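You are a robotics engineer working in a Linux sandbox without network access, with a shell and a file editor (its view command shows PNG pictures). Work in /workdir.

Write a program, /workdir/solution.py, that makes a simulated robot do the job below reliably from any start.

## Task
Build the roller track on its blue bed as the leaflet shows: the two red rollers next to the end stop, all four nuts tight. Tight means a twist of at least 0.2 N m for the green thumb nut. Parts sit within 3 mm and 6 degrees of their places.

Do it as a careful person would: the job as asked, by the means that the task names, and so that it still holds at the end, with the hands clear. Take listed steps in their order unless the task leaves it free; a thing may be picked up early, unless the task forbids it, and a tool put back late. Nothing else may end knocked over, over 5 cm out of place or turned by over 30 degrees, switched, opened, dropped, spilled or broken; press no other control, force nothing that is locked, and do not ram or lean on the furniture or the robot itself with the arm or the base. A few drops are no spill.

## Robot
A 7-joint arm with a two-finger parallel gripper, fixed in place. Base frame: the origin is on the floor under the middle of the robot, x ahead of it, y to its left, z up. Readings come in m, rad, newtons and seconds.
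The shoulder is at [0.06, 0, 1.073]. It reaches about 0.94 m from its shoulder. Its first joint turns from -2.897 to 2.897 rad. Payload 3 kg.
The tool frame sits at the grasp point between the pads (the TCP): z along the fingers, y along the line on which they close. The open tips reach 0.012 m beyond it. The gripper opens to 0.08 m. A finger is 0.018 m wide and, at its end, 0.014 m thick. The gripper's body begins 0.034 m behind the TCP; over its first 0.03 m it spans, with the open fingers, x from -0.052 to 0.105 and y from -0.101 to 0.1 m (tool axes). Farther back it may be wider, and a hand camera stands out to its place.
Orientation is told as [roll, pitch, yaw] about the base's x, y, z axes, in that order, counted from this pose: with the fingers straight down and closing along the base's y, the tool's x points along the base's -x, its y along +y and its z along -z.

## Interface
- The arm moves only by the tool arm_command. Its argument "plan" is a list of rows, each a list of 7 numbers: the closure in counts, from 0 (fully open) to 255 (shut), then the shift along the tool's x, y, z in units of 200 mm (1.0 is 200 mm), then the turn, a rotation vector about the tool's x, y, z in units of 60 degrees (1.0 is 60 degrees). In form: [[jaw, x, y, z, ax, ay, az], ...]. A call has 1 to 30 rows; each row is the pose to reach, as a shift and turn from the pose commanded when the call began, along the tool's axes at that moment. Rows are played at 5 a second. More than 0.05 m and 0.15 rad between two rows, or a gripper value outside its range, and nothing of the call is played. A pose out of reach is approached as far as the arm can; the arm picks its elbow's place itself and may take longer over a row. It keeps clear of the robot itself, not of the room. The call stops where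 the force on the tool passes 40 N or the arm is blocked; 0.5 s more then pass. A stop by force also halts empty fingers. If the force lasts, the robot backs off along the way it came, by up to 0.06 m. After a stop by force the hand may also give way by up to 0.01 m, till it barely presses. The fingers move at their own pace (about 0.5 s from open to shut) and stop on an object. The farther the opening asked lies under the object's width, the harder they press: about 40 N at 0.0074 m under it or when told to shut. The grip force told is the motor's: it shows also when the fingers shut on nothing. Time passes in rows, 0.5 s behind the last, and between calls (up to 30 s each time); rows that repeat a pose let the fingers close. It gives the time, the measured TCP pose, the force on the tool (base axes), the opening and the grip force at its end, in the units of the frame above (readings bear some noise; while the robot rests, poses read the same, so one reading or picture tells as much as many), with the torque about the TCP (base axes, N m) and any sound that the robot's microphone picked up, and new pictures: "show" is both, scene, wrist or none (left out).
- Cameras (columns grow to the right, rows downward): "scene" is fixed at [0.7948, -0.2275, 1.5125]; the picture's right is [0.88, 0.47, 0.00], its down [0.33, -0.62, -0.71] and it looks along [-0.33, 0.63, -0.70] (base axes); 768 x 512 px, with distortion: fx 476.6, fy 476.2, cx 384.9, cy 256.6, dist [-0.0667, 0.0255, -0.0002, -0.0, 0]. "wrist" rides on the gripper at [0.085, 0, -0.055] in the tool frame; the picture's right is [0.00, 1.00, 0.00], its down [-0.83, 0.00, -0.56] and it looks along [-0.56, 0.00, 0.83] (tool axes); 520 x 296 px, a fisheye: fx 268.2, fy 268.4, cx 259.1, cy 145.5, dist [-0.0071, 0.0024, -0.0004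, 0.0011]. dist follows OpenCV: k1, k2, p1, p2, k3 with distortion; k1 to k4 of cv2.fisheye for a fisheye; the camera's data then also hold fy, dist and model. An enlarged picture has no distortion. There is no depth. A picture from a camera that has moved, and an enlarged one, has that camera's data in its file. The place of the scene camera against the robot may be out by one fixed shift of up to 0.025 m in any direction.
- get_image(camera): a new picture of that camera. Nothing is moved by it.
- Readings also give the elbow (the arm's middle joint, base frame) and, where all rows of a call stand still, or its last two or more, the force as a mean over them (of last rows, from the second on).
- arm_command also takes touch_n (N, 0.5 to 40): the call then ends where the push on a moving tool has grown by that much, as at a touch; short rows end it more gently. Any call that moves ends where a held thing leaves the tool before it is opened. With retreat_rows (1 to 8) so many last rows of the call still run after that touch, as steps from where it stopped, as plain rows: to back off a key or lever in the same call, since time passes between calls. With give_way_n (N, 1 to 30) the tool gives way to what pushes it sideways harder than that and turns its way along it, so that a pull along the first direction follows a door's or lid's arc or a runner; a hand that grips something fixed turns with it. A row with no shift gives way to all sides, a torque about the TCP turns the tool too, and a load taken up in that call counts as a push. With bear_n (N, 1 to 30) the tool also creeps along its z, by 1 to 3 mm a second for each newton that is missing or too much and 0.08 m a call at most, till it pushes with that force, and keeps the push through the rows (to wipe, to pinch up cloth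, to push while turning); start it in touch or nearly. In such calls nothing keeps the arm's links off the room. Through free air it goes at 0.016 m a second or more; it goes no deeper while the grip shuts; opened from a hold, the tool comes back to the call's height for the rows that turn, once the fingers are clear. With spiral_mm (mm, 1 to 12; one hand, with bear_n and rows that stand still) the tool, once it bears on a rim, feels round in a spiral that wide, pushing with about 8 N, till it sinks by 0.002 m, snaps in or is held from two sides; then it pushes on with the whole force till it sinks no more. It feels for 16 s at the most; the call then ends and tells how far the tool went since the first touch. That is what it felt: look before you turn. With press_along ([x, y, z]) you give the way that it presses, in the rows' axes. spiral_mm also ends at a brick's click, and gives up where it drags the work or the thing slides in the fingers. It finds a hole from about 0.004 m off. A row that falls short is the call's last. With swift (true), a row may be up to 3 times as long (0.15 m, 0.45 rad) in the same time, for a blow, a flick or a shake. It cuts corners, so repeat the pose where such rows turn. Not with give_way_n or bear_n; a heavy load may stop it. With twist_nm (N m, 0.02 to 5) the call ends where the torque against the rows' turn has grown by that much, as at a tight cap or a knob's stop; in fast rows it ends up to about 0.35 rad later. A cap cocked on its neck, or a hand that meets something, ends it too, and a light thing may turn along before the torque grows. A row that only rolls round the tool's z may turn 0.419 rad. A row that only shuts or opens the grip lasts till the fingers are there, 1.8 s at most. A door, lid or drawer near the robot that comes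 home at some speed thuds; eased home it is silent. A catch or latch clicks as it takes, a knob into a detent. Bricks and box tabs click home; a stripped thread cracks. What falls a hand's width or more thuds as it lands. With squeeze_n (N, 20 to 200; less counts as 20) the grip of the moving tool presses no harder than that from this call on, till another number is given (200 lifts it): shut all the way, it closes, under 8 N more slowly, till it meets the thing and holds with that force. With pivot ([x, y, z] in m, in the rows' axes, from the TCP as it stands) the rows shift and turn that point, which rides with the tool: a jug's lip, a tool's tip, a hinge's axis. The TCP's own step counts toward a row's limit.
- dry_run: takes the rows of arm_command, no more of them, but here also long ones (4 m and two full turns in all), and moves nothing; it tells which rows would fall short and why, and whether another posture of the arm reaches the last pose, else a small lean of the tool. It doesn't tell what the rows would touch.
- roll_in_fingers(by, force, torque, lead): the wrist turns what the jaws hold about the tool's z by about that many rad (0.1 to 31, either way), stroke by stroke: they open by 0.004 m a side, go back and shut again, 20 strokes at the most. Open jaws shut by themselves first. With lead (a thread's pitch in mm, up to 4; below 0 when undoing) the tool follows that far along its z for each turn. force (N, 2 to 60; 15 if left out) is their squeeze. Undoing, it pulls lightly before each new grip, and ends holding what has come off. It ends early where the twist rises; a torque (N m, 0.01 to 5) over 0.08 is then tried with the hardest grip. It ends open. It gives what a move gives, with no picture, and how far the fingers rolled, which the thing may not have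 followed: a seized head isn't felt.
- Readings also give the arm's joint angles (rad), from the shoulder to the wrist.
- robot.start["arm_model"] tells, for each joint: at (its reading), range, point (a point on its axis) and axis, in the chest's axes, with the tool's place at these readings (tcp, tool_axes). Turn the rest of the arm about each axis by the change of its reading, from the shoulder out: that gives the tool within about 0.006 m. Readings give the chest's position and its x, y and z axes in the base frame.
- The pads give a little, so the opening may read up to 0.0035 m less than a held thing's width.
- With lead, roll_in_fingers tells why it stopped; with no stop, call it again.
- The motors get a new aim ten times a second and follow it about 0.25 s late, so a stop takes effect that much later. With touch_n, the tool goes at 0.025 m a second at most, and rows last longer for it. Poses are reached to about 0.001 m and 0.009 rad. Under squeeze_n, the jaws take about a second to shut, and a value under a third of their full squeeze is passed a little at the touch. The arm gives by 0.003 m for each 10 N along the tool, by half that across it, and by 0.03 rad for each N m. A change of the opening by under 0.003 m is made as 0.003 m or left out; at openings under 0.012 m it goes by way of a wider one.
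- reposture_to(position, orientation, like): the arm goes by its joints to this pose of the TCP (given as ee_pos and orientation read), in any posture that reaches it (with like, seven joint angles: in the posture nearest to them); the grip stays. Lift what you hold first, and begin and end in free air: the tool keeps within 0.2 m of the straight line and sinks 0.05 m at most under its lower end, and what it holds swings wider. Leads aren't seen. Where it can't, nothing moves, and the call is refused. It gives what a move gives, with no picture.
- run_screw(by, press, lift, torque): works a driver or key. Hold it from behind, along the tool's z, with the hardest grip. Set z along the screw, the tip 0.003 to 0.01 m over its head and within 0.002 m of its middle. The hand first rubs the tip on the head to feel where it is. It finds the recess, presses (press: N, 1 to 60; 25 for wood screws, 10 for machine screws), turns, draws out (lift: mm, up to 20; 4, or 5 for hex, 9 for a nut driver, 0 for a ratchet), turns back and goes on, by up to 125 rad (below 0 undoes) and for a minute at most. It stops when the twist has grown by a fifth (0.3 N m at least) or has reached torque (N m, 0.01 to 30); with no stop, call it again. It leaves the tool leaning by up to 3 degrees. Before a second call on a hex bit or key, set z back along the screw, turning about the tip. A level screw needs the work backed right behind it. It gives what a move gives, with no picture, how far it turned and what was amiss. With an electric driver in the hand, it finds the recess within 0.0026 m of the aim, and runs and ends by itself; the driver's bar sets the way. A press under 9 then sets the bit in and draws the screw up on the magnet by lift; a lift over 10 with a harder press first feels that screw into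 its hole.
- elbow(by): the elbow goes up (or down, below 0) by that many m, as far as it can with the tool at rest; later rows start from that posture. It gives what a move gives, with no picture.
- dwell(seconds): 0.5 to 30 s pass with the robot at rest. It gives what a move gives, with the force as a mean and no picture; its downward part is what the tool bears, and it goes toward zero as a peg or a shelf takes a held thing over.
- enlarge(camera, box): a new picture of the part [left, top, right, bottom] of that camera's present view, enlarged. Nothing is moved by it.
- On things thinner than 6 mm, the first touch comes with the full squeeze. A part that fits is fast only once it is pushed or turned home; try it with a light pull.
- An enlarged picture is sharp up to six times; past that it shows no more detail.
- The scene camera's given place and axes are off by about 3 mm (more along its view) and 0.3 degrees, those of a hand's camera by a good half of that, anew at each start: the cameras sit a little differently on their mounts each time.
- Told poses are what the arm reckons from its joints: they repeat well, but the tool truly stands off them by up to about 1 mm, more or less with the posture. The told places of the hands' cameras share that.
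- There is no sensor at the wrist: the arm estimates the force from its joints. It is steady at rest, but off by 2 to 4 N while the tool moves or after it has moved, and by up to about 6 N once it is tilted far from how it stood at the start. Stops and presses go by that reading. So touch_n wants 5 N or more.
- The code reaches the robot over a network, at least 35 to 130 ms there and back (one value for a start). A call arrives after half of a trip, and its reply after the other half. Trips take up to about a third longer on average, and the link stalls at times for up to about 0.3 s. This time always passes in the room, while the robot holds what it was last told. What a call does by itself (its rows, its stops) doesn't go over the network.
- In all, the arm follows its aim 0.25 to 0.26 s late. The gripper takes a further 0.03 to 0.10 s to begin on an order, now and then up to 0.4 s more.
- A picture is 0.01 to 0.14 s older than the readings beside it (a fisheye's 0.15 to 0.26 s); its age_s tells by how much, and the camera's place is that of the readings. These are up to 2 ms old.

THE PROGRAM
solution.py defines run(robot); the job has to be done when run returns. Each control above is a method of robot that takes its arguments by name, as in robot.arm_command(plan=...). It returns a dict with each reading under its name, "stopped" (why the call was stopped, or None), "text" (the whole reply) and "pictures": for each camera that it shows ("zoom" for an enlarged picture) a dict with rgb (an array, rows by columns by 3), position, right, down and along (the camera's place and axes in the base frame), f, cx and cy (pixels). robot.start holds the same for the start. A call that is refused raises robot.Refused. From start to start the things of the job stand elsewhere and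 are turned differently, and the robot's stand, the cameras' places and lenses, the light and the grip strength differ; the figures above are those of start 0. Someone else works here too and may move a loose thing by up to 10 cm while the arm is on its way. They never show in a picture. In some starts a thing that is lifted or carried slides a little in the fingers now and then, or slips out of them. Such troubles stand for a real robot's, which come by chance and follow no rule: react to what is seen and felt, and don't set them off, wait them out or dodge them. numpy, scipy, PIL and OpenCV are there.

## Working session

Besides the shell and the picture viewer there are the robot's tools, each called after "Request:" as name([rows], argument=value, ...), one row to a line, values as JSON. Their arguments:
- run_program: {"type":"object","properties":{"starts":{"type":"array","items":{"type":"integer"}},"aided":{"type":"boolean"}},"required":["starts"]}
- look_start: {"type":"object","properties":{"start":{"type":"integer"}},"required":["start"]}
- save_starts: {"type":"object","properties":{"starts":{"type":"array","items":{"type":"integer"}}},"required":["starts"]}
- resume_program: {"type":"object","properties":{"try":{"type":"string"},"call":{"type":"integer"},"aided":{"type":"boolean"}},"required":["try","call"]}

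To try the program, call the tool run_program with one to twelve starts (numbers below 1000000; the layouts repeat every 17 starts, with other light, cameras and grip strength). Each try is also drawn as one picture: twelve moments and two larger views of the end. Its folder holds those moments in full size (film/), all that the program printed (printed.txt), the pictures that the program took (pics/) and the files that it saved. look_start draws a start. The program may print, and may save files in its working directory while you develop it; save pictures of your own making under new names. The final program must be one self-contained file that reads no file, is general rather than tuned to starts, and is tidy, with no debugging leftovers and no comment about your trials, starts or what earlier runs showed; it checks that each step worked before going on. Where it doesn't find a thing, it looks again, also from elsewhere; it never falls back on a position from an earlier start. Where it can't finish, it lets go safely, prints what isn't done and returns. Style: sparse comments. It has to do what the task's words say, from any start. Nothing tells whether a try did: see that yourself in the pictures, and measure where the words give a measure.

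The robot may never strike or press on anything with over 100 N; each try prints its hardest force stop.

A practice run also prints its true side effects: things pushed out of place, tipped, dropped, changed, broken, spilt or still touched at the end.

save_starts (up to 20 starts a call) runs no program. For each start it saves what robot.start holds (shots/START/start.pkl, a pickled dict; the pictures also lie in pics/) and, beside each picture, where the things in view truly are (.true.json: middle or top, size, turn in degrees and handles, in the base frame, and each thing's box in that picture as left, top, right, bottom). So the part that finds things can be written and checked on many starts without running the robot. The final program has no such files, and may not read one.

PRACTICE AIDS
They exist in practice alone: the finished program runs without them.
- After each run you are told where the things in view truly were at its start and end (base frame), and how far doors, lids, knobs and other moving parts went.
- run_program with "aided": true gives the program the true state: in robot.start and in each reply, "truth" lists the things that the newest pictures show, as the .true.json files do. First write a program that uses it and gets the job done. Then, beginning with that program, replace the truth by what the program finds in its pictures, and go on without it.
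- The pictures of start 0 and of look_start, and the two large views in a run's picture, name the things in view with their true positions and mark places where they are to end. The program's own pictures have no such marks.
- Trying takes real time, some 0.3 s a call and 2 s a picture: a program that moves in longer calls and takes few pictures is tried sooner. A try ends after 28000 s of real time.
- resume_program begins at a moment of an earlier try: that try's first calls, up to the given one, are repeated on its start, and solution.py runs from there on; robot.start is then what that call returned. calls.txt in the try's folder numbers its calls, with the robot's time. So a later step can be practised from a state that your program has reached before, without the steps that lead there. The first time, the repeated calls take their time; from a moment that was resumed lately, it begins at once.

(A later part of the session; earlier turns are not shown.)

```bash
cd /workdir && cat src/40_shapes.py; cat dev/cover.py; cat dev/replay.py; cat dev/scenes.py; cat dev/lg.py
```

```text
# ---------------------------------------------------------------- shapes (given in mm)

def line(start, end, most=120):
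    start, end = np.array(start) * MM, np.array(end) * MM
    count = int(np.clip(round(np.linalg.norm(end - start) / MM), 2, most))
    points = start + (np.arange(count)[:, None] + 0.5) / count * (end - start)
    return np.c_[points, np.tile(unit(end - start), (count, 1))]


def ring(centre, radius, axis=2):
    angles = np.linspace(0, 2 * math.pi, max(28, round(7 * radius)), endpoint=False)[:, None]
    first, second = np.eye(3)[[(axis + 1) % 3, (axis + 2) % 3]]
    points = (np.array(centre) + radius * (np.cos(angles) * first + np.sin(angles) * second)) * MM
    return np.c_[points, np.cos(angles) * second - np.sin(angles) * first]


class Solid:
    """A box or, with an axis, the cylinder that fits in it."""

    def __init__(self, low, high, axis=None):
        self.low, self.high = np.sort([low, high], axis=0) * MM
        self.centre, self.half = (self.low + self.high) / 2, (self.high - self.low) / 2
        self.axis = axis
        if axis is not None:
            self.across, self.radius = 1 - np.eye(3)[axis], self.half[axis - 1]

    def hides(self, eye, points, grow):
        rays = points - eye
        with np.errstate(all="ignore"):
            first, second = (self.low - grow - eye) / rays, (self.high + grow - eye) / rays
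            near, far = np.minimum(first, second).max(axis=1), np.maximum(first, second).min(axis=1)
            if self.axis is not None:
                offset, rays = (eye - self.centre) * self.across, rays * self.across
                square, middle = (rays ** 2).sum(axis=1), -rays @ offset
                root = np.sqrt(middle ** 2 - square * (offset @ offset - (self.radius + grow) ** 2))
                near, far = np.maximum(near, (middle - root) / square), np.minimum(far, (middle + root) / square)
            return (near < far) & (near < 1) & (far > 0)

    def encloses(self, points, grow):
        offsets = points - self.centre
        boxed = (np.abs(offsets) < self.half + grow).all(axis=1)
        return boxed if self.axis is None else boxed & (np.linalg.norm(offsets * self.across, axis=1) < self.radius + grow)

    def creases(self):
        low, high = self.low / MM, self.high / MM
        if self.axis is not None:
            ends = [np.where(self.across, self.centre / MM, end) for end in (low, high)]
            return [ring(end, self.radius / MM, self.axis) for end in ends]
        corners = list(itertools.product(*zip(low, high)))
        return [line(a, b) for a, b in itertools.combinations(corners, 2) if np.count_nonzero(np.subtract(a, b)) == 1]

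    def flanks(self, eye):
        """The two lines along which a cylinder turns away from the eye."""
        along, toward = 1 - self.across, (eye - self.centre) * self.across
        near = min(self.radius / np.linalg.norm(toward), 1.0)
        sideways = np.cross(along, unit(toward)) * math.sqrt(1 - near ** 2)
        middles = [self.centre + self.radius * (near * unit(toward) + sign * sideways) for sign in (1, -1)]
        return [line((middle - along * self.half) / MM, (middle + along * self.half) / MM, 50) for middle in middles]

    def skin(self, spacing):
        steps = [np.linspace(-half, half, 1 + math.ceil(2 * half / spacing)) for half in self.half]
        faces = [np.stack(np.meshgrid(*[s[[0, -1]] if k == axis else s for k, s in enumerate(steps)]), -1).reshape(-1, 3)
                 for axis in range(3)]
        points = np.vstack(faces)
        if self.axis is not None:
            radii = np.linalg.norm(points * self.across, axis=1, keepdims=True)
            points = np.where(self.across, points * self.radius / np.maximum(radii, self.radius), points)
        return self.centre + points


def block(length, width, height):
    return Solid((-length / 2, -width / 2, -height / 2), (length / 2, width / 2, height / 2))


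def post(x, y, radius, foot, top):
    return Solid((x - radius, y - radius, foot), (x + radius, y + radius, top), axis=2)


def shaft(radius, start, end):
    return Solid((start, -radius, -radius), (end, radius, radius), axis=0)


def bores(radius, height, places=(0,)):
    return [ring((x, 0, z), radius) for x in places for z in (-height / 2, height / 2)]


class Kind:
    """A sort of thing: its colour, its solids, and the edges by which it is known.

    The finger tips reach to depth under its middle; the jaws open by slack beyond its width.
    A close picture of it bears out at least the share sure of its outline.
    """

    def __init__(self, name, colour, solids, marks=(), creased=None, depth=0.0, slack=0.0, sure=0.85):
        self.name, self.colour, self.solids, self.sure = name, colour, solids, sure
        creases = [edge for solid in (solids if creased is None else creased) for edge in solid.creases()]
        self.edges = np.vstack([np.empty((0, 6)), *marks, *creases])
        self.skin = np.vstack([solid.skin(2 * MM) for solid in solids])
        self.cloud = self.skin[np.unique(np.floor(self.skin / (3 * MM) + 0.5), axis=0, return_index=True)[1]]
        self.half = np.maximum(-solids[0].low, solids[0].high)
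        self.extent = np.abs(self.skin).max(axis=0)
        self.depth, self.slack = depth * MM, slack * MM


def roller_kind(name, colour):
    body = shaft(14, -55, 55)
    shoulders, ends = ([shaft(radius, side * start, side * end) for side in (-1, 1) for radius, start, end in steps]
                       for steps in ([(12.5, 55, 56.5)], [(9.5, 56.5, 59.7), (3, 59.7, 76)]))
    marks = [ring((side * 56.5, 0, 0), 12.5, axis=0) for side in (-1, 1)]
    return Kind(name, colour, [body, *shoulders, *ends], marks, creased=[body, *ends], depth=9, slack=7, sure=0.72)


RACK_AXIS, STICK_HEIGHT = 24 * MM, 10 * MM
SLOTS = (-115, -69, -23, 23, 69, 115)
STUDS = ((-142, -68), (-142, 68), (142, -68), (142, 68))
PINS = ((173.2, -30), (173.2, 30))
WALL_TOP, ROLLER_TOP, STUD_TOP = 38, 48, 87


def bed_kind():
    walls = [Solid((-155, side * 61, 8), (155, side * 75, WALL_TOP)) for side in (-1, 1)]
    plates = [Solid((-155, -75, 0), (-122.5, 75, 8)), Solid((122.5, -75, 0), (187.8, 75, 8))]
    posts = [post(x, y, 3, WALL_TOP, STUD_TOP - 1) for x, y in STUDS] + [post(x, y, 4, 8, WALL_TOP - 1) for x, y in PINS]
    marks = [ring((x, y, STUD_TOP - chamfer), 2 + chamfer) for x, y in STUDS for chamfer in (0, 1)]
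    marks += [ring((x, y, WALL_TOP - chamfer), 3 + chamfer) for x, y in PINS for chamfer in (0, 1)]
    breaks = [-155, *(slot + side * 5.5 for slot in SLOTS for side in (-1, 1)), 155]
    for y in (-75, -61, 61, 75):
        marks += [line((start, y, WALL_TOP), (end, y, WALL_TOP)) for start, end in zip(breaks[::2], breaks[1::2])]
        marks += [line((x, y, 8), (x, y, WALL_TOP)) for x in (-155, 155)]
    for side in (-1, 1):
        marks += [line((x, side * 61, WALL_TOP), (x, side * 75, WALL_TOP)) for x in breaks]
        marks += [line((155, side * 75, 8), (187.8, side * 75, 8))]
    marks += [line((x, -y, 8), (x, y, 8)) for x, y in ((-155, 61), (187.8, 75))]
    return Kind("bed", "blue", walls + plates + posts, marks, creased=[])


BED = bed_kind()
STEEL = roller_kind("steel roller", "grey")
RED = roller_kind("red roller", "red")
KEEPER = Kind("keeper bar", "grey", [block(310, 14, 6)], bores(3.75, 6, (-142, 142)), depth=6.5, slack=6)
RAIL = Kind("guide rail", "yellow", [block(310, 14, 12)], bores(3.75, 12, (-142, 142)), depth=9, slack=6)
SPACER = Kind("spacer", "grey", [post(0, 0, 7, -9, 9)], bores(3.5, 18), depth=7.5, slack=12)
NUT = Kind("thumb nut", "green", [post(0, 0, 13, -3, 7), post(0, 0, 7.5, -7, -3)], bores(3.3, 14) + [ring((0, 0, 7), 7.5)],
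           depth=5.5, slack=12, sure=0.68)
STOP = Kind("end stop", "black", [block(100, 22, 60)], bores(4.75, 60, (-30, 30)), depth=10, slack=14)
LEAFLET = Kind("leaflet", "paper", [Solid((-215, 0, -0.5), (215, 307, 0))], [line((-215, 2, 0), (215, 2, 0))])
CRADLE = Kind("rack", None, [Solid((-73, -28, -24), (73, 28, -18)), Solid((-73, -28, -24), (-61, 28, 4)),
                             Solid((61, -28, -24), (73, 28, 4))], creased=[])
STICKS = Kind("sticks", None, [Solid((side * 75, -26, -10), (side * 95, 26, 0)) for side in (-1, 1)], creased=[])
ROLLERS, BARS, RINGS = (STEEL, RED), (KEEPER, RAIL), (SPACER, NUT)


@dataclass(eq=False)
class Part:
    kind: Kind
    pos: np.ndarray
    axes: np.ndarray

    def world(self, points):
        return self.pos + np.asarray(points) @ self.axes.T

    def at(self, *millimetres):
        return self.world(np.array(millimetres) * MM)

    def local(self, points):
        return (points - self.pos) @ self.axes

    def moved(self, twist):
        return Part(self.kind, self.pos + twist[:3], turn(twist[3:]) @ self.axes)

    def shifted(self, shift):
        return Part(self.kind, self.pos + shift, self.axes)

    def flipped(self):
        return Part(self.kind, self.pos, self.axes @ turn(math.pi * X))

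    def placed(self, pos, axes):
        """This part, given in some frame, once that frame has the pose."""
        return Part(self.kind, pos + axes @ self.pos, axes @ self.axes)

    def seen_from(self, pos, axes):
        return Part(self.kind, (self.pos - pos) @ axes, axes.T @ self.axes)

    def frame(self):
        """Its axes and half sizes, renamed so that the last points up and the first is the longer of the others."""
        order = [[2, 1, 0], [0, 2, 1], [0, 1, 2]][np.abs(self.axes[2]).argmax()]
        along, _, up = self.axes.T[order]
        up = up * np.sign(up[2])
        return np.c_[along, np.cross(up, along), up], self.kind.half[order]

    @property
    def yaw(self):
        return angle_of(self.frame()[0][:, 0])

    @property
    def level(self):
        return turn(self.yaw * Z)

    @property
    def upright(self):
        """A nut takes the thread only with its boss down; other parts are alike either way up."""
        return np.abs(self.axes[2]).argmax() == 2 and (self.kind is not NUT or self.axes[2, 2] > 0)

    @property
    def round(self):
        return self.kind in RINGS and np.abs(self.axes[2]).argmax() == 2

    def encloses(self, points, grow):
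        points = self.local(points)
        return np.any([solid.encloses(points, grow) for solid in self.kind.solids], axis=0)

    def hides(self, eye, points, grow):
        eye, points = self.local(eye), self.local(points)
        return np.any([solid.hides(eye, points, grow) for solid in self.kind.solids], axis=0)

    def outline(self, view, others=(), most=400):
        """The edge points that the view shows, with their directions, in the part's own frame."""
        eye = self.local(view.eye)
        flanks = [edge for solid in self.kind.solids if solid.axis is not None for edge in solid.flanks(eye)]
        edges = np.vstack([self.kind.edges, *flanks])
        points = self.world(edges[:, :3])
        lowest = self.world(self.kind.skin[::7])[:, 2].min()
        edges = edges[view.frames(points, 6) & (points[:, 2] > lowest + 1.5 * MM)]
        edges = edges[~self.hides(view.eye, self.world(edges[:, :3]), -0.25 * MM)]
        edges = edges[::1 + len(edges) // (2 * most)]
        edges = edges[~hidden(view, self.world(edges[:, :3]), others, 0.7 * MM)]
        return edges[::1 + len(edges) // most]


def hidden(view, points, others, grow):
    """Which of the points lie behind the view's blinds or the other things."""
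    rays = points - view.eye
    found = np.zeros(len(points), bool)
    for other in (*view.blinds, *others):
        apart = np.linalg.norm(np.cross(unit(rays), other.pos - view.eye), axis=1)
        if (apart < np.linalg.norm(other.kind.extent) + grow).any():
            found |= other.hides(view.eye, points, grow)
    return found


@functools.lru_cache(maxsize=None)
def hand_kind(gap):
    """The fingers and the palm, as far as they come into the hand camera's pictures."""
    solids = [Solid((-9.5, side * gap, top), (9.5, side * (gap + thick), tip))
              for side in (-1, 1) for top, tip, thick in ((-6, 12.5, 15), (-15, -6, 21), (-34, -15, 27))]
    return Kind("hand", None, solids + [Solid((-20, -100, -44), (20, 100, -34))], creased=[])


def hand_at(pos, axes, opening):
    return Part(hand_kind(round(opening / MM) / 2), pos, axes)


def seat(kind, x, y, z, yaw=0.0):
    return Part(kind, np.array([x, y, z]) * MM, turn(yaw * Z))


# The leaflet's steps, as places on the bed. Its x runs toward the end stop.
SEATS = ([seat(STEEL, x, 0, 34, math.pi / 2) for x in SLOTS[:4]]
         + [seat(RED, x, 0, 34, math.pi / 2) for x in SLOTS[4:]]
         + [seat(KEEPER, 0, y, 41) for y in (-68, 68)]
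         + [seat(SPACER, x, y, 53) for x, y in STUDS]
         + [seat(RAIL, 0, y, 68) for y in (-68, 68)]
         + [seat(NUT, x, y, 81) for x, y in STUDS]
         + [seat(STOP, PINS[0][0], 0, 38, math.pi / 2)])
# usage: python3 dev/cover.py kind posture seed count [x y yaw]   planning coverage for a fallen part (perfect robot and sight)
src = open('/workdir/dev/mock.py').read(); exec(src[:src.index('def play(')])
import random
kind = dict(spacer=SPACER, nut=NUT, stop=STOP, steel=STEEL, red=RED, keeper=KEEPER, rail=RAIL)[sys.argv[1]]; rng = random.Random(int(sys.argv[3]))
boss_is_up = lambda nut, *a: not nut.upright; Worker.has_its_colour = lambda *a: True
fit = lambda part, views, free, others=(): (part, 1.0)
Bench.identify = lambda self, part, *a, **k: (self.room(part.pos, part).rested(lying(part.kind, part.level @ posture_of(part), part.pos, self.height)), 1.0)
CACHE = {}
for n in range(int(sys.argv[4])):
    k = int(os.environ.get("K", rng.choice([0, 1, 2, 4, 6, 7, 8, 9, 11, 12, 14, 15]))); b, V = layout(k)
    if k not in CACHE: CACHE[k] = Chart(V, SHOULDER * [1, 1, 0] + 0.5 * heading(azimuth(b.bed.pos)) + b.height * Z, 0.62)
    b.chart = CACHE[k]; robot = Mock(); B = Builder(robot); B.bench = b; B.calibrated = B.tried = True; out = []
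    for p in b.loose: b.note_stand(p)
    group = [s for s in b.open_seats() if s.kind is kind]
    for s in SEATS[:first_step(kind)] + group[:-1]:
        b.built.append(s); b.loose.remove(b.supply(s.kind)[0])
    seat = group[-1]; [target] = b.on_bed([seat]); p = b.supply(kind)[0]; b.loose.remove(p); source = p.pos
    for _ in range(1000):
        posture = postures(kind)[int(rng.choice(sys.argv[2]))]
        t = rng.random(); goal = b.bed.at(rng.choice((-142, 142, 142)), rng.choice((-68, 68)), 0) if kind in RINGS else target.pos
        pos = source * (1 - t) + goal * t + [rng.gauss(0, .04), rng.gauss(0, .04), 0]; yaw = rng.uniform(0, 6.3)
        if kind in ROLLERS + BARS: yaw = p.yaw + rng.gauss(0, .3)
        if len(sys.argv) > 5: pos = b.bed.at(float(sys.argv[5]), float(sys.argv[6]), 0); yaw = b.bed.yaw + float(sys.argv[7]) if len(sys.argv) > 7 else yaw
        room = b.room(pos); q = room.rested(lying(kind, turn(yaw * Z) @ posture, pos, b.height)); L = b.bed.local(q.pos) * 1e3
        if kind in ROLLERS + BARS or len(sys.argv) > 5: break
        if abs(q.axes[2]).max() > .999 and underside(q) < b.height + .01 and not (abs(L[0]) < 155 and abs(L[1]) < 75) and b.in_sight(pos) and flat(pos - SHOULDER) < .88: break
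    b.loose.append(q); start = f'L{k} {kind.name[:3]} up{np.abs(q.axes[2]).argmax()}{"-" if q.axes[2, 2] < -.9 else ""} bed{fm(L, 0)} r{flat(q.pos - SHOULDER):.2f} yaw{wrap(q.yaw - b.bed.yaw):.2f}'
    grip = B.grip
    def g(part, pos, axes):
        robot.width = jaw_width(part, axes[:, 1]) - MM; out.append(f'g{math.degrees(lean_of(axes)):.0f}/{part.seen_from(pos, axes).pos[2] * 1e3:.0f}'); grip(part, pos, axes)
    B.grip = g
    for name in ('turn_up', 'drag', 'make_room'):
        def wrap_(name=name, old=getattr(B, name)):
            def new(*a): r = old(*a); out.append(name[:4] + '-+'[bool(r)] + (fm(b.bed.local(a[0].pos) * 1e3, 0) if name == 'drag' else '')); return r
            setattr(B, name, new)
        wrap_()
    t0 = time.time()
    try: B.fetch(seat); res = 'ok  '
    except Trouble as e: res = 'FAIL'; out.append(str(e))
    print(res, start, *out[:12], f'{time.time() - t0:.0f}s', flush=True)
import pickle, glob, sys, time, os
exec(''.join(open(f).read() for f in sorted(glob.glob('/workdir/src/*.py'))))
np.set_printoptions(precision=2, suppress=True, linewidth=200)
KINDS = {k.name: k for k in (BED, STEEL, RED, KEEPER, RAIL, SPACER, NUT, STOP, LEAFLET, CRADLE, STICKS)}
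def fm(v, d=1): return '(' + ' '.join(f'{x:.{d}f}' for x in np.ravel(v)) + ')'
def unpack(t):
    if t[0] == 'hand': return Part(hand_kind(round(abs(t[3]) / MM * 2) / 2 if t[3] > 0 else round((abs(t[3]) / MM - 15) * 2) / 2), t[1], t[2])
    if t[0][-1] == '!': return Part(KINDS[t[0][:-1]], t[1], t[2] @ turn(math.pi / 2 * X))
    return Part(KINDS[t[0]], t[1], t[2])
def records(run, whos=None):
    rgb = {}
    with open(f'/workdir/runs/{run}/fits.pkl', 'rb') as f:
        while True:
            try: r = pickle.load(f)
            except Exception: return
            if r[0] == 'rgb': rgb[r[1]] = r[2]; continue
            _, call, who, part, views, free, others, res, q, truth = r
            if whos and not who.startswith(whos): continue
            V = []
            for d in views:
                v = View.__new__(View); v.__dict__.update(d); v.rgb = cv2.imdecode(rgb[d['key']], 1); v.blinds = [unpack(b) for b in d['blinds']]; V.append(v)
            yield dict(call=call, who=who, part=unpack(part), views=V, free=free, others=[unpack(o) for o in others], res=unpack(res), q=q, truth=truth)
def overlay(view, parts, others=(), s=1, dots=True):
    im = np.ascontiguousarray(np.clip(view.rgb[..., ::-1] * (110 / max(view.rgb.mean(), 40)), 0, 255).astype(np.uint8))
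    if s != 1: im = cv2.resize(im, None, fx=s, fy=s, interpolation=cv2.INTER_CUBIC)
    for p in parts if dots else []:
        e = p.outline(view, [o for o in others if o is not p], 250)
        if not len(e): continue
        px, n, c = match_edges(view, p, e, .6e-3); q = view.project(p.world(e[:, :3]))
        ok = (np.linalg.norm(px - q, axis=1) < 2 * np.maximum(.2e-3 / view.pixel_size(p.world(e[:, :3])), .7)) & (c > .1)
        for (x, y), o in zip(q, ok): cv2.circle(im, (int(((x + .5) * s - .5) * 16), int(((y + .5) * s - .5) * 16)), 12, (0, 255, 0) if o else (0, 0, 255), -1, cv2.LINE_AA, 4)
    return im
def mont(ims, cols, path='/workdir/tmp/a.png'):
    h = max(i.shape[0] for i in ims); w = max(i.shape[1] for i in ims); rows = -(-len(ims) // cols)
    out = np.zeros((rows * h, cols * w, 3), np.uint8)
    for k, i in enumerate(ims): out[k // cols * h:k // cols * h + i.shape[0], k % cols * w:k % cols * w + i.shape[1]] = i
    cv2.imwrite(path, out)
import json
def layout(k):
    """Bench as surveyed, with the survey views."""
    d = glob.glob(f'/workdir/runs/0[12][90]_start{340 + k}')[0]
    s = pickle.load(open(d + '/bench.pkl', 'rb')); rgb = {}
    with open(d + '/fits.pkl', 'rb') as f:
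        while True:
            try: r = pickle.load(f)
            except Exception: break
            if r[0] == 'rgb': rgb[r[1]] = r[2]
    V = []
    for e in s['views']:
        v = View.__new__(View); v.__dict__.update(e); v.rgb = cv2.imdecode(rgb[e['key']], 1); v.blinds = [unpack(b) for b in e['blinds']]; V.append(v)
    b = Bench(); b.height = s['height']; b.bed = unpack(s['bed']); b.leaflet = unpack(s['leaflet']); b.loose = [unpack(p) for p in s['loose']]
    return b, V
def truths(k):
    T = json.load(open(f'/workdir/shots/{k}/pics/000_scene.true.json')); T = T if isinstance(T, list) else T['things']
    out = []
    for t in T:
        kind = [v for n, v in {'steel': STEEL, 'red': RED, 'keeper': KEEPER, 'rail': RAIL, 'spacer': SPACER, 'stop': STOP, 'nut': NUT, 'bed': BED}.items() if n in t['name']]
        if not kind: continue
        y = math.radians(t['yaw'] + (90 if kind[0] in (STEEL, RED, STOP) else 0)); p = np.array(t['centre'], float)
        if kind[0] is BED: p[2] = .74; p -= .0162 * heading(y)
        out.append(Part(kind[0], p, turn(y * Z)))
    return out
def bench_at(run, call):
    """The bench as known at an examine, with the part examined."""
    import re
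    R = [r for r in records(run, ('examine',)) if r['call'] == call]; r = max(R, key=lambda r: r['q']); b = Bench()
    b.height = float(re.findall(r'calibrate mount.*point\(\S+ \S+ (\S+)\)', open(f'/workdir/runs/{run}/log.txt').read())[-1]) / 1e3 - .018
    b.bed = [o for o in r['others'] if o.kind is BED][0]
    for o in r['others']:
        if o.kind is LEAFLET: b.leaflet = o
        elif o.kind is not BED:
            s = [s for s in SEATS if s.kind is o.kind and np.linalg.norm(b.bed.world(s.pos) - o.pos) < 1e-5]
            (b.built.append(s[0]) if s else b.loose.append(o))
    b.loose.append(r['res'])
    for p in b.loose: b.note_stand(p)
    return b, r['res']

# ---- dev: parts dropped at awkward places
import random
MOST_SETBACKS = 100
SC = dict(rng=None, seat=None, fails=0, count=collections.Counter())
def spot_for(kind, n, rng):
    u = rng.uniform
    return {(STEEL, 2): (u(-60, 40), 112, 72, u(-.2, .2)), (KEEPER, 0): (u(-10, 10), u(-50, -35), 75, 0), (KEEPER, 1): (u(-10, 10), u(-96, -88), 58, 0),
            (SPACER, 1): (u(-60, 60), -92, 75, 0), (RAIL, 1): (u(-10, 10), u(-96, -88), 70, 0), (NUT, 0): (u(-60, 80), u(100, 110), 85, 0)}.get((kind, n))
_insert0, _fill0 = Builder.insert, Builder.fill
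def _fill1(self, seat):
    if SC['rng'] is None: SC['rng'] = random.Random(int(abs(self.bench.bed.pos[0]) * 1e7))
    if SC['seat'] is not seat:
        SC.update(seat=seat, fails=0, spot=spot_for(seat.kind, SC['count'][seat.kind], SC['rng'])); SC['count'][seat.kind] += 1
    else: SC['fails'] += 1
    if SC['fails'] > 4 or (seat.kind is NUT and SC['count'][NUT] > 4): 
        say('GIVEUP', seat.kind.name); print('giveup', seat.kind.name)
        self.bench.built += [s for s in self.bench.open_seats() if s is seat or seat.kind in (KEEPER, SPACER, RAIL, NUT)]
        return
    return _fill0(self, seat)
def _insert1(self, seat):
    spot, SC['spot'] = SC['spot'], None
    if not spot: return _insert0(self, seat)
    self.tried = seat; arm, bench = self.arm, self.bench
    x, y, z, yaw = spot; place = Part(seat.kind, bench.bed.at(x, y, z), bench.bed.axes @ turn(yaw * Z))
    spins = [s for s in np.arange(0, 24, 2 if seat.kind in RINGS else 12) * math.pi / 12 if reachable(*tool_pose(self.held, place, s))]
    if not spins: return _insert0(self, seat)
    room = bench.room(place.pos); spin = max(spins, key=lambda s: room.gap(*tool_pose(self.held, place, s), jaw_width(self.held) + 4 * MM))
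    pos, axes = tool_pose(self.held, place, spin)
    while room.gap(pos, axes, jaw_width(self.held) + 4 * MM) < 2 * MM: pos = pos + 4 * MM * Z
    self.go(pos, axes); arm.feel(pos, axes); arm.set_opening(jaw_width(self.held) + 4 * MM); arm.play([arm.aim] * 5); arm.feel(arm.aim[0] + .03 * Z); arm.set_opening(0.0)
    arm.ask('get_image', camera='scene'); known = bench.things(); loc = lambda p: fm(bench.bed.local(np.array(p)) * 1e3, 0)
    new = [t for t in TRUTH[0] if 'centre' in t and 'bed' not in t['name'] and all(np.linalg.norm(np.array(t['centre']) - k.pos) > .006 for k in known)]
    say('DROP', seat.kind.name, f"d0 from(0 0 0) at{loc(pos)} ->", *[t['name'][:6] + loc(t['centre']) + f"{t.get('tilt', '')}" for t in new if any(k in t['name'] for k in ('roller', 'keeper', 'rail', 'spacer', 'nut', 'stop'))])
    raise Trouble('the part slipped out of the fingers')
Builder.insert, Builder.fill = _insert1, _fill1
_way0 = Bench.way_out
def _way1(self, part):
    r = _way0(self, part); say('way_out', fm(self.bed.local(part.pos) * 1e3, 0), r and fm(r[0] @ self.bed.axes * 1e3, 0) + f' lean{math.degrees(lean_of(r[1][1])):.0f}'); return r
Bench.way_out = _way1
Builder.tighten = lambda self, seat: None
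_isf = Builder.is_filled
Builder.is_filled = lambda self, seat, above=2.5 * MM: _isf(self, seat, NUT_RUN if seat.kind is NUT else above)
import builtins
def print(*a, **k):
    if 'file' in k or not str(a[0]).startswith('Setback'): builtins.print(*a, **k)
import sys, re, glob
run, s, a, b = sys.argv[1], sys.argv[2], int(sys.argv[3]), int(sys.argv[4])
group = []
def flush():
    if group:
        best = max(group, key=lambda l: float(re.search(r' q(\S+)', l).group(1)))
        print(re.sub(r' +', ' ', best.strip())[:120], f'/{len(group)}' if len(group) > 1 else ''); group.clear()
for l in open(glob.glob(f'/workdir/runs/{run}_start{s}/log.txt')[0]):
    m = re.search(r'\[(\d+)\]', l)
    if not m or not a <= int(m.group(1)) <= b or 'locate_bed' in l: continue
    if re.match(r'\[\d+\]\s+(examine|is_filled) ', l):
        if group and group[0].split()[0] != l.split()[0]: flush()
        group.append(l); continue
    flush()
    if 'take_stock' in l:
        k = sys.argv[5] if len(sys.argv) > 5 else 'zz'
        print(l.split()[0], 'stock', *re.findall(k + r'\(.*?\)', l)); continue
    print(re.sub(r' real\d+', '', l.strip())[:150])
flush()
```

```bash
cd /workdir && for s in 464 469; do echo == $s; grep -n "tip_over\|DROP guide\|GIVEUP" runs/029_start$s/log.txt | cut -c1-200 | head -30; done; cat dev/log.py | head -80
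```

```text
== 464
219:[688] DROP guide rail d197 from(195 -137 5) at(113 -54 115) -> yellow(193 -106 12)88
240:[724] tip_over guide rail (589 273 752) real3280
271:[785] tip_over guide rail (589 273 752) real3440
290:[810] tip_over guide rail (529 484 794) real3513
315:[853] tip_over guide rail (525 461 815) real3758
330:[874] tip_over guide rail (516 478 795) real3812
361:[951] tip_over guide rail (648 271 747) real3956
365:[962] DROP guide rail d303 from(237 -65 7) at(76 -40 197) -> yellow(165 -842 -687)0
417:[1113] GIVEUP guide rail
== 469
12:[58] tip_over guide rail (367 353 747) real315
263:[709] DROP guide rail d296 from(235 -64 6) at(33 56 114) -> yellow(98 34 53)0
295:[784] DROP guide rail d198 from(-25 -169 16) at(1 -68 112) -> yellow(-6 -95 7)90
313:[819] tip_over guide rail (355 388 747) real3662
326:[837] tip_over guide rail (389 352 747) real3776
339:[855] tip_over guide rail (424 316 747) real3849
352:[873] tip_over guide rail (424 271 747) real3903
367:[895] tip_over guide rail (415 441 794) real3991
387:[948] tip_over guide rail (497 107 747) real4182
407:[997] tip_over guide rail (637 258 747) real4277
429:[1049] tip_over guide rail (557 38 747) real4382
434:[1081] GIVEUP guide rail

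# ---- dev logging
import pickle, time, traceback, sys
LOG = open('log.txt', 'w'); CALLS = open('moves.txt', 'w'); T0 = time.time(); NCALL = [0]; TRUTH = [[]]; DUMP = open('fits.pkl', 'wb'); SEEN = {}
def fm(v, d=1): return '(' + ' '.join(f'{x:.{d}f}' for x in np.ravel(v)) + ')'
def say(*a):
    print(f'[{NCALL[0]}]', *a, file=LOG, flush=True); print('##', *a, file=CALLS, flush=True)
_ask = Arm.ask
def _logged(self, name, **arguments):
    r = _ask(self, name, **arguments); NCALL[0] += 1
    if r.get('truth'): TRUTH[0] = r['truth']
    if 'ee_pos' not in r: return r
    opts = ' '.join(f'{k}={v:.3g}' if isinstance(v, float) else f'{k}' for k, v in arguments.items() if k != 'plan')
    extra = [l for l in r['text'].split('\n') if not l.startswith(('time', 'ee_pos', 'orientation', 'ft_', 'opening', 'grip_force', 'joint', 'elbow', 'chest', 'mean force', 'stopped in', 'stops so far'))]
    why = (r['stopped'] or '').replace('the force on the tool changed by as much as was asked', 'TOUCH').split('; the commanded')[0].replace('stopped in ', '')
    line_ = f"{NCALL[0]} t{r['time']:.0f} {name[:4]}{len(arguments.get('plan', []))} {opts} p{fm(np.array(r['ee_pos']) * 1e3)} o{fm(np.degrees(r['orientation']))} F{fm(r['ft_force'])} T{fm(r['ft_torque'], 2)} op{r['opening'] * 1e3:.1f}/{r['grip_force']:.0f} j{r['joint angles'][0]:.1f},{r['joint angles'][2]:.1f} {why} " + ' '.join(extra)
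    print(line_, file=CALLS, flush=True)
    if extra or (why and 'TOUCH' not in why and 'torque grew' not in why): print('   !', f'[{NCALL[0]}]', why[:150], ' '.join(extra)[:200], file=LOG, flush=True)
    return r
Arm.ask = _logged
def overlay(view, parts, others):
    im = np.ascontiguousarray(np.clip(view.rgb[..., ::-1] * (110 / max(view.rgb.mean(), 40)), 0, 255).astype(np.uint8))
    for p in parts:
        e = p.outline(view, [o for o in others if o is not p], 250)
        if not len(e): continue
        px, n, c = match_edges(view, p, e, .6e-3); q = view.project(p.world(e[:, :3]))
        ok = (np.linalg.norm(px - q, axis=1) < 2 * np.maximum(.2e-3 / view.pixel_size(p.world(e[:, :3])), .7)) & (c > .1)
        for (x, y), o in zip(q, ok): cv2.circle(im, (int(x * 16), int(y * 16)), 12, (0, 255, 0) if o else (0, 0, 255), -1, cv2.LINE_AA, 4)
    return im
_fit = fit
def pack(p): return (p.kind.name, p.pos, p.axes, p.kind.solids[0].low[1] if p.kind.name == 'hand' else 0)
def vid(v):
    key = getattr(v, 'key', None)
    if key is None:
        key = v.key = len(SEEN); SEEN[key] = 1
        pickle.dump(('rgb', key, cv2.imencode('.png', v.rgb)[1]), DUMP)
    d = {k: x for k, x in v.__dict__.items() if k not in ('rgb', 'blinds')}; d['blinds'] = [pack(b) for b in v.blinds]
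    return d
def true_of(p, truth=None):
    word = {'bed': 'track bed', 'red roller': 'red brake'}.get(p.kind.name, p.kind.name)
    T = [np.array(t['centre']) for t in truth or TRUTH[0] if word in t['name'] and 'centre' in t]
    if p.kind is BED: T = [t - p.axes @ [0.0162, 0, 0.0435] for t in T]
    T = [t for t in T if np.linalg.norm(t - p.pos) < 0.03]
    return min(T, key=lambda t: np.linalg.norm(t - p.pos)) if T else None
def err(p):
    t = true_of(p)
    return '' if t is None else 'E' + fm((p.pos - t) @ p.axes * 1e3)
def fit(part, views, free, others=()):
    p, q = _fit(part, views, free, others)
    f = sys._getframe(1)
    while f.f_code.co_name.startswith(('<', 'identify', 'best_of', 'seen', 'wide_fit')): f = f.f_back
    who = {'closer_look': 'examine', 'still_there': 'find_still'}.get(f.f_code.co_name, f.f_code.co_name)
    pickle.dump(('fit', NCALL[0], who, pack(part), [vid(v) for v in views], free, [pack(o) for o in others], pack(p), q, true_of(p, START[0] if who.startswith('find_') else None)), DUMP); DUMP.flush()
    if not who.startswith(('find_', 'calibrate')):
        d = (p.pos - part.pos) @ part.axes * 1e3; r = np.degrees(rotvec(part.axes.T @ p.axes))
        say(f'  {who} {part.kind.name[:6]}{'' if p.upright else '!'} z{(p.pos[2] - .74) * 1e3:.0f} q{q:.2f} d{fm(d)} r{fm(r)} {err(p) or fm(p.pos * 1e3)}')
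        for i, v in enumerate(views): cv2.imwrite(f'fit_{NCALL[0]:04d}_{who[:7]}_{part.kind.name[:3]}{i}.jpg', overlay(v, [p], others), [1, 80])
    return p, q
def traced(cls, name, describe=None):
    old = getattr(cls, name)
    def new(self, *a, **k):
        if describe is None: say(name, *[f'{x.kind.name} {fm(x.pos * 1e3, 0)}' for x in a if isinstance(x, Part)], f'real{time.time() - T0:.0f}')
        r = old(self, *a, **k)
        if describe: say(name, describe(self, r, *a))
        return r
    setattr(cls, name, new)
for name in ("fill", "move_aside", "tip_over", "tighten"): traced(Builder, name)
traced(Arm, 'centre_elbow'); traced(Worker, 'drag')
for name in ('turn_up', 'make_room'): traced(Builder, name)
_init = Trouble.__init__
Trouble.__init__ = lambda s, m: say('TROUBLE', m) or _init(s, m)
traced(Eye, 'calibrate', lambda s, r, *a: f'mount{fm(r[0] * 1e3)} point{fm(r[1] * 1e3)} miss{fm(r[2] * 1e3, 2)}')
traced(Bench, 'take_stock', lambda s, r, *a: f'bed{fm(s.bed.pos * 1e3)} yaw{math.degrees(angle_of(s.bed.axes[:, 0])):.1f} leaf{s.leaflet and fm(s.bed.local(s.leaflet.pos) * 1e3, 0)} ' + ' '.join(p.kind.name[:2] + fm(p.pos * 1e3, 0) for p in s.loose) + f' real{time.time() - T0:.0f}')
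traced(Worker, 'grip', lambda s, r, p, pos, axes: f'lean{math.degrees(lean_of(axes)):.0f} yaw{wrist_yaw(pos, axes):.1f} held{fm(s.held.pos * 1e3)} op{s.arm.opening * 1e3:.1f} grip{s.arm.reply["grip_force"]:.0f}')
traced(Worker, 'lower', lambda s, r, t, *a: f'{r} off{fm((s.held.placed(s.arm.pos, s.arm.axes).pos - t.pos) @ t.axes * 1e3)} F{fm(s.arm.force)}')
_run = run
START = [None]
def run(robot):
    START[0] = robot.start.get('truth')
    try: _run(robot)
```

```bash
cd /workdir && python3 dev/lg.py 029 464 720 965 gu | cut -c1-130; echo; python3 dev/lg.py 029 469 815 1081 gu | cut -c1-130
```

```text
[720] examine guide ! z10 q0.87 d(-0.9 2.2 -1.2) r(0.0 0.6 1.1) E(-1.1 -2.3 -1.9) /4
[724] examine guide ! z12 q0.91 d(0.1 -0.2 0.2) r(-0.2 -0.1 0.1) E(-0.6 -0.0 -0.5) /7
[724] turn_up guide rail (589 273 752)
[724] tip_over guide rail (589 273 752)
[730] grip lean8 yaw2.7 held(-49.0 -0.0 -3.5) op11.5 grip27
[731]   inspect_grip guide ! z112 q0.90 d(0.0 0.5 -0.0) r(-0.0 -0.0 -0.3) E(-0.4 3.4 -0.2)
! [734]  out of reach, approached as far as the arm can: row 9 (row 9: joint 6 at its end (1 is at the shoulder); short by 0.005 m
! [735]  out of reach, approached as far as the arm can: row 2 (row 2: joint 6 at its end (1 is at the shoulder); short by 0.006 m
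! [736]  out of reach, approached as far as the arm can: row 2 (row 2: joint 6 at its end (1 is at the shoulder); short by 0.006 m
! [737]  out of reach, approached as far as the arm can: row 2 (row 2: joint 6 at its end (1 is at the shoulder); short by 0.007 m
! [738]  out of reach, approached as far as the arm can: row 2 (row 2: joint 6 at its end (1 is at the shoulder); short by 0.006 m
! [739]  out of reach, approached as far as the arm can: row 2 (row 2: joint 6 at its end (1 is at the shoulder); short by 0.005 m
! [740]  out of reach, approached as far as the arm can: row 2 (row 2: joint 6 at its end (1 is at the shoulder); short by 0.006 m
! [741]  out of reach, approached as far as the arm can: row 1 (row 1: joint 6 at its end (1 is at the shoulder); short by 0.004 m
[741] TROUBLE the guide rail did not reach the bed
[769] stock gu(333 569 745) gu(589 273 754)
[769] fill guide rail (0 68 68)
[777] is_filled guide z63 q0.36 d(-1.2 0.3 -4.6) r(4.2 -0.7 -0.1) (574.4 533.6 803.2) /4
[781] examine guide ! z10 q0.89 d(-0.6 2.3 -1.5) r(0.0 0.4 1.2) E(-1.0 -2.2 -1.6) /4
[785] examine guide ! z12 q0.86 d(-0.3 0.0 -0.3) r(2.1 -0.1 -0.1) E(-0.4 0.5 0.0) /7
[785] turn_up guide rail (589 273 752)
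[785] tip_over guide rail (589 273 752)
[791] grip lean8 yaw2.7 held(-48.8 -0.0 -3.5) op11.5 grip27
[792]   inspect_grip guide ! z112 q0.90 d(-0.0 -0.5 -0.0) r(0.0 0.0 0.2) E(0.1 -0.1 -1.0)
! [795]  out of reach, approached as far as the arm can: row 15 (row 15: joint 6 at its end (1 is at the shoulder); short by 0.004
! [796]  out of reach, approached as far as the arm can: row 2 (row 2: joint 6 at its end (1 is at the shoulder); short by 0.004 m
! [797]  out of reach, approached as far as the arm can: row 1 (row 1: joint 6 at its end (1 is at the shoulder); short by 0.004 m
! [799]  out of reach, approached as far as the arm can: row 4 (row 4: joint 6 at its end (1 is at the shoulder); short by 0.004 m
[806] examine guide z17 q0.61 d(4.3 -3.6 0.5) r(0.0 -0.2 -1.1) (518.6 471.7 756.9) /4
[810] examine guide ! z54 q0.89 d(0.2 0.1 0.3) r(-0.5 -0.0 0.0) E(0.5 0.2 0.2) /7
[810] turn_up guide rail (529 484 794)
[810] tip_over guide rail (529 484 794)
[816] grip lean0 yaw1.4 held(-0.3 0.0 7.2) op11.2 grip28
[817]   inspect_grip guide ! z108 q0.93 d(-0.0 0.0 0.0) r(0.0 -0.0 0.1) E(0.7 0.1 0.6)
[817] TROUBLE there is no room to turn the guide rail over
! [818] row 6: the held thing left the tool
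[818] TROUBLE the part slipped out of the fingers
[837] stock gu(333 569 745) gu(529 461 811)
[837] fill guide rail (0 68 68)
[845] is_filled guide z63 q0.28 d(-0.1 0.6 -5.1) r(5.5 2.4 -0.2) (575.0 533.2 803.1) /4
[849] examine guide z17 q0.48 d(-7.1 -3.5 0.1) r(0.0 -0.1 2.9) (523.5 466.0 756.5) /4
[853] examine guide ! z75 q0.93 d(0.3 0.3 -0.1) r(1.5 0.1 -0.1) E(0.2 -0.5 -0.9) /7
[853] turn_up guide rail (525 461 815)
[853] tip_over guide rail (525 461 815)
[859] grip lean19 yaw1.2 held(0.4 -0.0 3.6) op11.5 grip27
[860]   inspect_grip guide ! z131 q0.93 d(-0.0 -0.1 -0.2) r(0.0 0.0 -0.1) E(0.0 -0.5 -0.1)
[870] examine guide ! z18 q0.69 d(-6.5 0.2 -11.7) r(-0.0 -0.2 0.2) (511.0 481.0 757.6) /4
[874] examine guide ! z55 q0.89 d(-0.3 0.7 0.2) r(1.1 0.0 0.2) E(-0.1 1.0 0.8) /7
[874] turn_up guide rail (516 478 795)
[874] tip_over guide rail (516 478 795)
[881] grip lean0 yaw1.7 held(0.4 -0.0 7.0) op11.2 grip28
[882]   inspect_grip guide ! z106 q0.90 d(-0.0 -0.6 -0.1) r(0.0 0.0 0.0) E(-0.5 0.4 0.1)
[882] TROUBLE there is no room to turn the guide rail over
[892] centre_elbow
[909] stock gu(333 569 745) gu(647 271 747)
[909] fill guide rail (0 68 68)
[917] is_filled guide z63 q0.26 d(0.2 0.3 -4.6) r(6.9 -2.7 0.3) (575.6 532.5 803.1) /4
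[921] examine guide z6 q0.99 d(-0.1 -0.4 -0.9) r(-0.0 -0.1 0.1) E(0.3 -1.5 -0.5) /4
[927] grip lean0 yaw-0.3 held(-49.8 -0.0 8.7) op13.3 grip27
[930]   inspect_grip guide  z107 q0.97 d(0.0 -0.1 0.3) r(0.0 0.1 0.0) E(0.7 -0.7 -0.7)
[932] lower True off(0.3 0.3 0.2) F(-2.9 -1.1 3.0)
[943] is_filled guide z68 q0.96 d(-0.0 0.7 0.0) r(-0.1 -0.1 -0.0) E(0.5 0.4 -0.2) 
[943] fill guide rail (0 -68 68)
[947] examine guide ! z6 q0.92 d(1.0 -1.1 0.3) r(-0.0 0.2 0.1) E(0.3 -0.6 0.7) /4
[951] examine guide ! z7 q0.87 d(0.9 -0.5 -0.0) r(0.0 0.1 -0.0) E(0.1 -0.1 0.3) /4
[951] turn_up guide rail (648 271 747)
[951] tip_over guide rail (648 271 747)
[957] grip lean0 yaw2.9 held(0.0 -0.0 7.8) op11.2 grip27
[958]   inspect_grip guide ! z108 q0.90 d(-0.0 0.0 -0.1) r(-0.0 0.0 -0.1) E(0.9 0.2 0.1)
! [960]  heard: thud
[962] DROP guide rail d303 from(237 -65 7) at(76 -40 197) -> yellow(165 -842 -687)0
[962] TROUBLE the part slipped out of the fingers

[815] examine guide ! z6 q0.96 d(0.0 -0.8 0.4) r(0.0 0.2 0.5) E(-0.2 -0.8 0.4) /4
[819] examine guide ! z7 q0.87 d(-0.1 -0.3 -0.0) r(0.0 -0.1 0.0) E(-0.3 -0.3 0.0) /4
[819] turn_up guide rail (355 388 747)
[819] tip_over guide rail (355 388 747)
[819] make_room guide rail (355 388 747) guide rail (379 402 808)
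[819] drag guide rail (355 388 747)
[819] way_out (-6 -95 6) (50 -1 0) lean0
[832] examine guide ! z6 q0.94 d(-0.8 -1.0 0.5) r(-0.0 0.2 0.3) E(-0.7 -0.9 -0.2) /4
[837] examine guide ! z7 q0.90 d(-0.9 -0.4 0.4) r(-0.0 0.1 0.1) E(-0.8 -0.3 -0.4) /4
[837] turn_up guide rail (389 352 747)
[837] tip_over guide rail (389 352 747)
[837] make_room guide rail (389 352 747) guide rail (379 402 808)
[837] drag guide rail (389 352 747)
[837] way_out (43 -95 6) (50 -1 0) lean0
[850] examine guide ! z6 q0.93 d(-2.1 -0.9 0.7) r(0.0 0.5 0.3) E(-1.2 -0.8 0.3) /4
[855] examine guide ! z7 q0.88 d(-2.2 -0.0 0.4) r(-0.0 0.4 0.0) E(-1.3 0.0 0.1) /4
[855] turn_up guide rail (424 316 747)
[855] tip_over guide rail (424 316 747)
[855] make_room guide rail (424 316 747) guide rail (379 402 808)
[855] drag guide rail (424 316 747)
[855] way_out (93 -96 7) (32 -32 0) lean11
[868] examine guide ! z6 q0.89 d(-1.7 -1.2 -0.5) r(-0.0 -1.1 0.5) E(-0.4 -1.1 0.1) /4
[873] examine guide ! z7 q0.90 d(-1.9 -0.2 -1.0) r(0.0 -1.3 -0.0) E(-0.6 -0.1 -0.4) /4
[873] turn_up guide rail (424 271 747)
[873] tip_over guide rail (424 271 747)
[879] grip lean10 yaw-1.4 held(48.3 0.0 17.4) op11.2 grip40
[880]   inspect_grip guide ! z107 q0.92 d(0.0 -0.0 -0.2) r(0.0 -0.0 0.0) E(-0.5 -0.7 -0.1)
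[891] examine guide ! z8 q0.50 d(-2.7 0.8 -12.3) r(-0.0 2.1 0.8) (414.9 443.9 747.9) /4
[895] examine guide ! z54 q0.92 d(-0.3 -0.2 0.1) r(-1.3 -0.2 0.2) E(0.8 -0.1 -0.4) /7
[895] turn_up guide rail (415 441 794)
[895] tip_over guide rail (415 441 794)
[904] grip lean1 yaw1.6 held(0.4 0.0 6.4) op11.2 grip40
[905]   inspect_grip guide ! z107 q0.97 d(0.0 -0.2 -0.2) r(-0.0 0.0 0.1) E(0.7 -0.9 -0.2)
[905] TROUBLE there is no room to turn the guide rail over
[932] stock gu(497 107 747)
[932] fill guide rail (0 -68 68)
[940] is_filled guide z69 q0.45 d(-0.8 0.5 0.7) r(4.3 -0.3 -0.2) (378.5 402.7 808.7) /4
[944] examine guide ! z6 q0.95 d(0.3 -0.9 1.0) r(-0.0 0.1 0.5) E(-0.1 -0.9 0.7) /4
[948] examine guide ! z7 q0.90 d(0.1 0.0 0.6) r(-0.0 -0.1 0.0) E(-0.2 0.1 0.3) /4
[948] turn_up guide rail (497 107 747)
[948] tip_over guide rail (497 107 747)
[954] grip lean0 yaw2.0 held(0.1 0.0 6.8) op11.2 grip40
[955]   inspect_grip guide ! z108 q0.97 d(-0.0 -0.0 0.2) r(0.0 0.0 0.1) E(-0.4 -0.2 0.1)
[955] TROUBLE there is no room to turn the guide rail over
[980] stock gu(637 257 747)
[980] fill guide rail (0 -68 68)
[988] is_filled guide z60 q0.28 d(0.4 0.3 -8.3) r(-0.3 -1.3 0.1) (378.9 401.8 799.9) /4
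[993] examine guide ! z7 q0.94 d(-0.1 -0.2 -0.5) r(-0.0 -0.1 0.3) E(-0.3 -0.2 0.1) /4
[997] examine guide ! z7 q0.93 d(-0.2 0.0 -0.4) r(0.0 0.0 -0.0) E(-0.4 0.1 0.2) /4
[997] turn_up guide rail (637 258 747)
[997] tip_over guide rail (637 258 747)
[1003] grip lean0 yaw3.0 held(-0.4 0.0 7.2) op11.0 grip40
[1004]   inspect_grip guide ! z107 q0.97 d(0.0 -0.5 -0.2) r(-0.0 0.0 -0.2) E(-0.0 -0.7 0.1)
! [1006]  out of reach, approached as far as the arm can: row 5 (row 5: joint 6 at its end (1 is at the shoulder); short by 0.008 
[1006] TROUBLE the arm was stopped: out of reach
[1024] centre_elbow
[1033] stock gu(557 38 746)
[1033] fill guide rail (0 -68 68)
[1041] is_filled guide z61 q0.32 d(-0.1 0.3 -7.2) r(1.6 -0.1 -0.1) (378.3 402.2 801.0) /4
[1045] examine guide ! z6 q0.94 d(0.3 -0.8 0.9) r(0.0 0.2 0.5) E(-0.5 -0.8 0.2) /4
[1049] examine guide ! z7 q0.91 d(0.1 -0.1 0.4) r(-0.0 -0.0 0.0) E(-0.7 -0.0 -0.3) /4
[1049] turn_up guide rail (557 38 747)
[1049] tip_over guide rail (557 38 747)
[1056] grip lean0 yaw2.1 held(-0.3 0.0 6.8) op11.2 grip40
[1057]   inspect_grip guide ! z107 q0.97 d(-0.0 -0.3 0.2) r(0.0 0.0 0.1) E(-0.4 -0.7 -0.1)
[1057] TROUBLE there is no room to turn the guide rail over
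[1081] stock gu(547 227 747)
[1081] GIVEUP guide rail
[1081] fill end stop (173 0 38)
```

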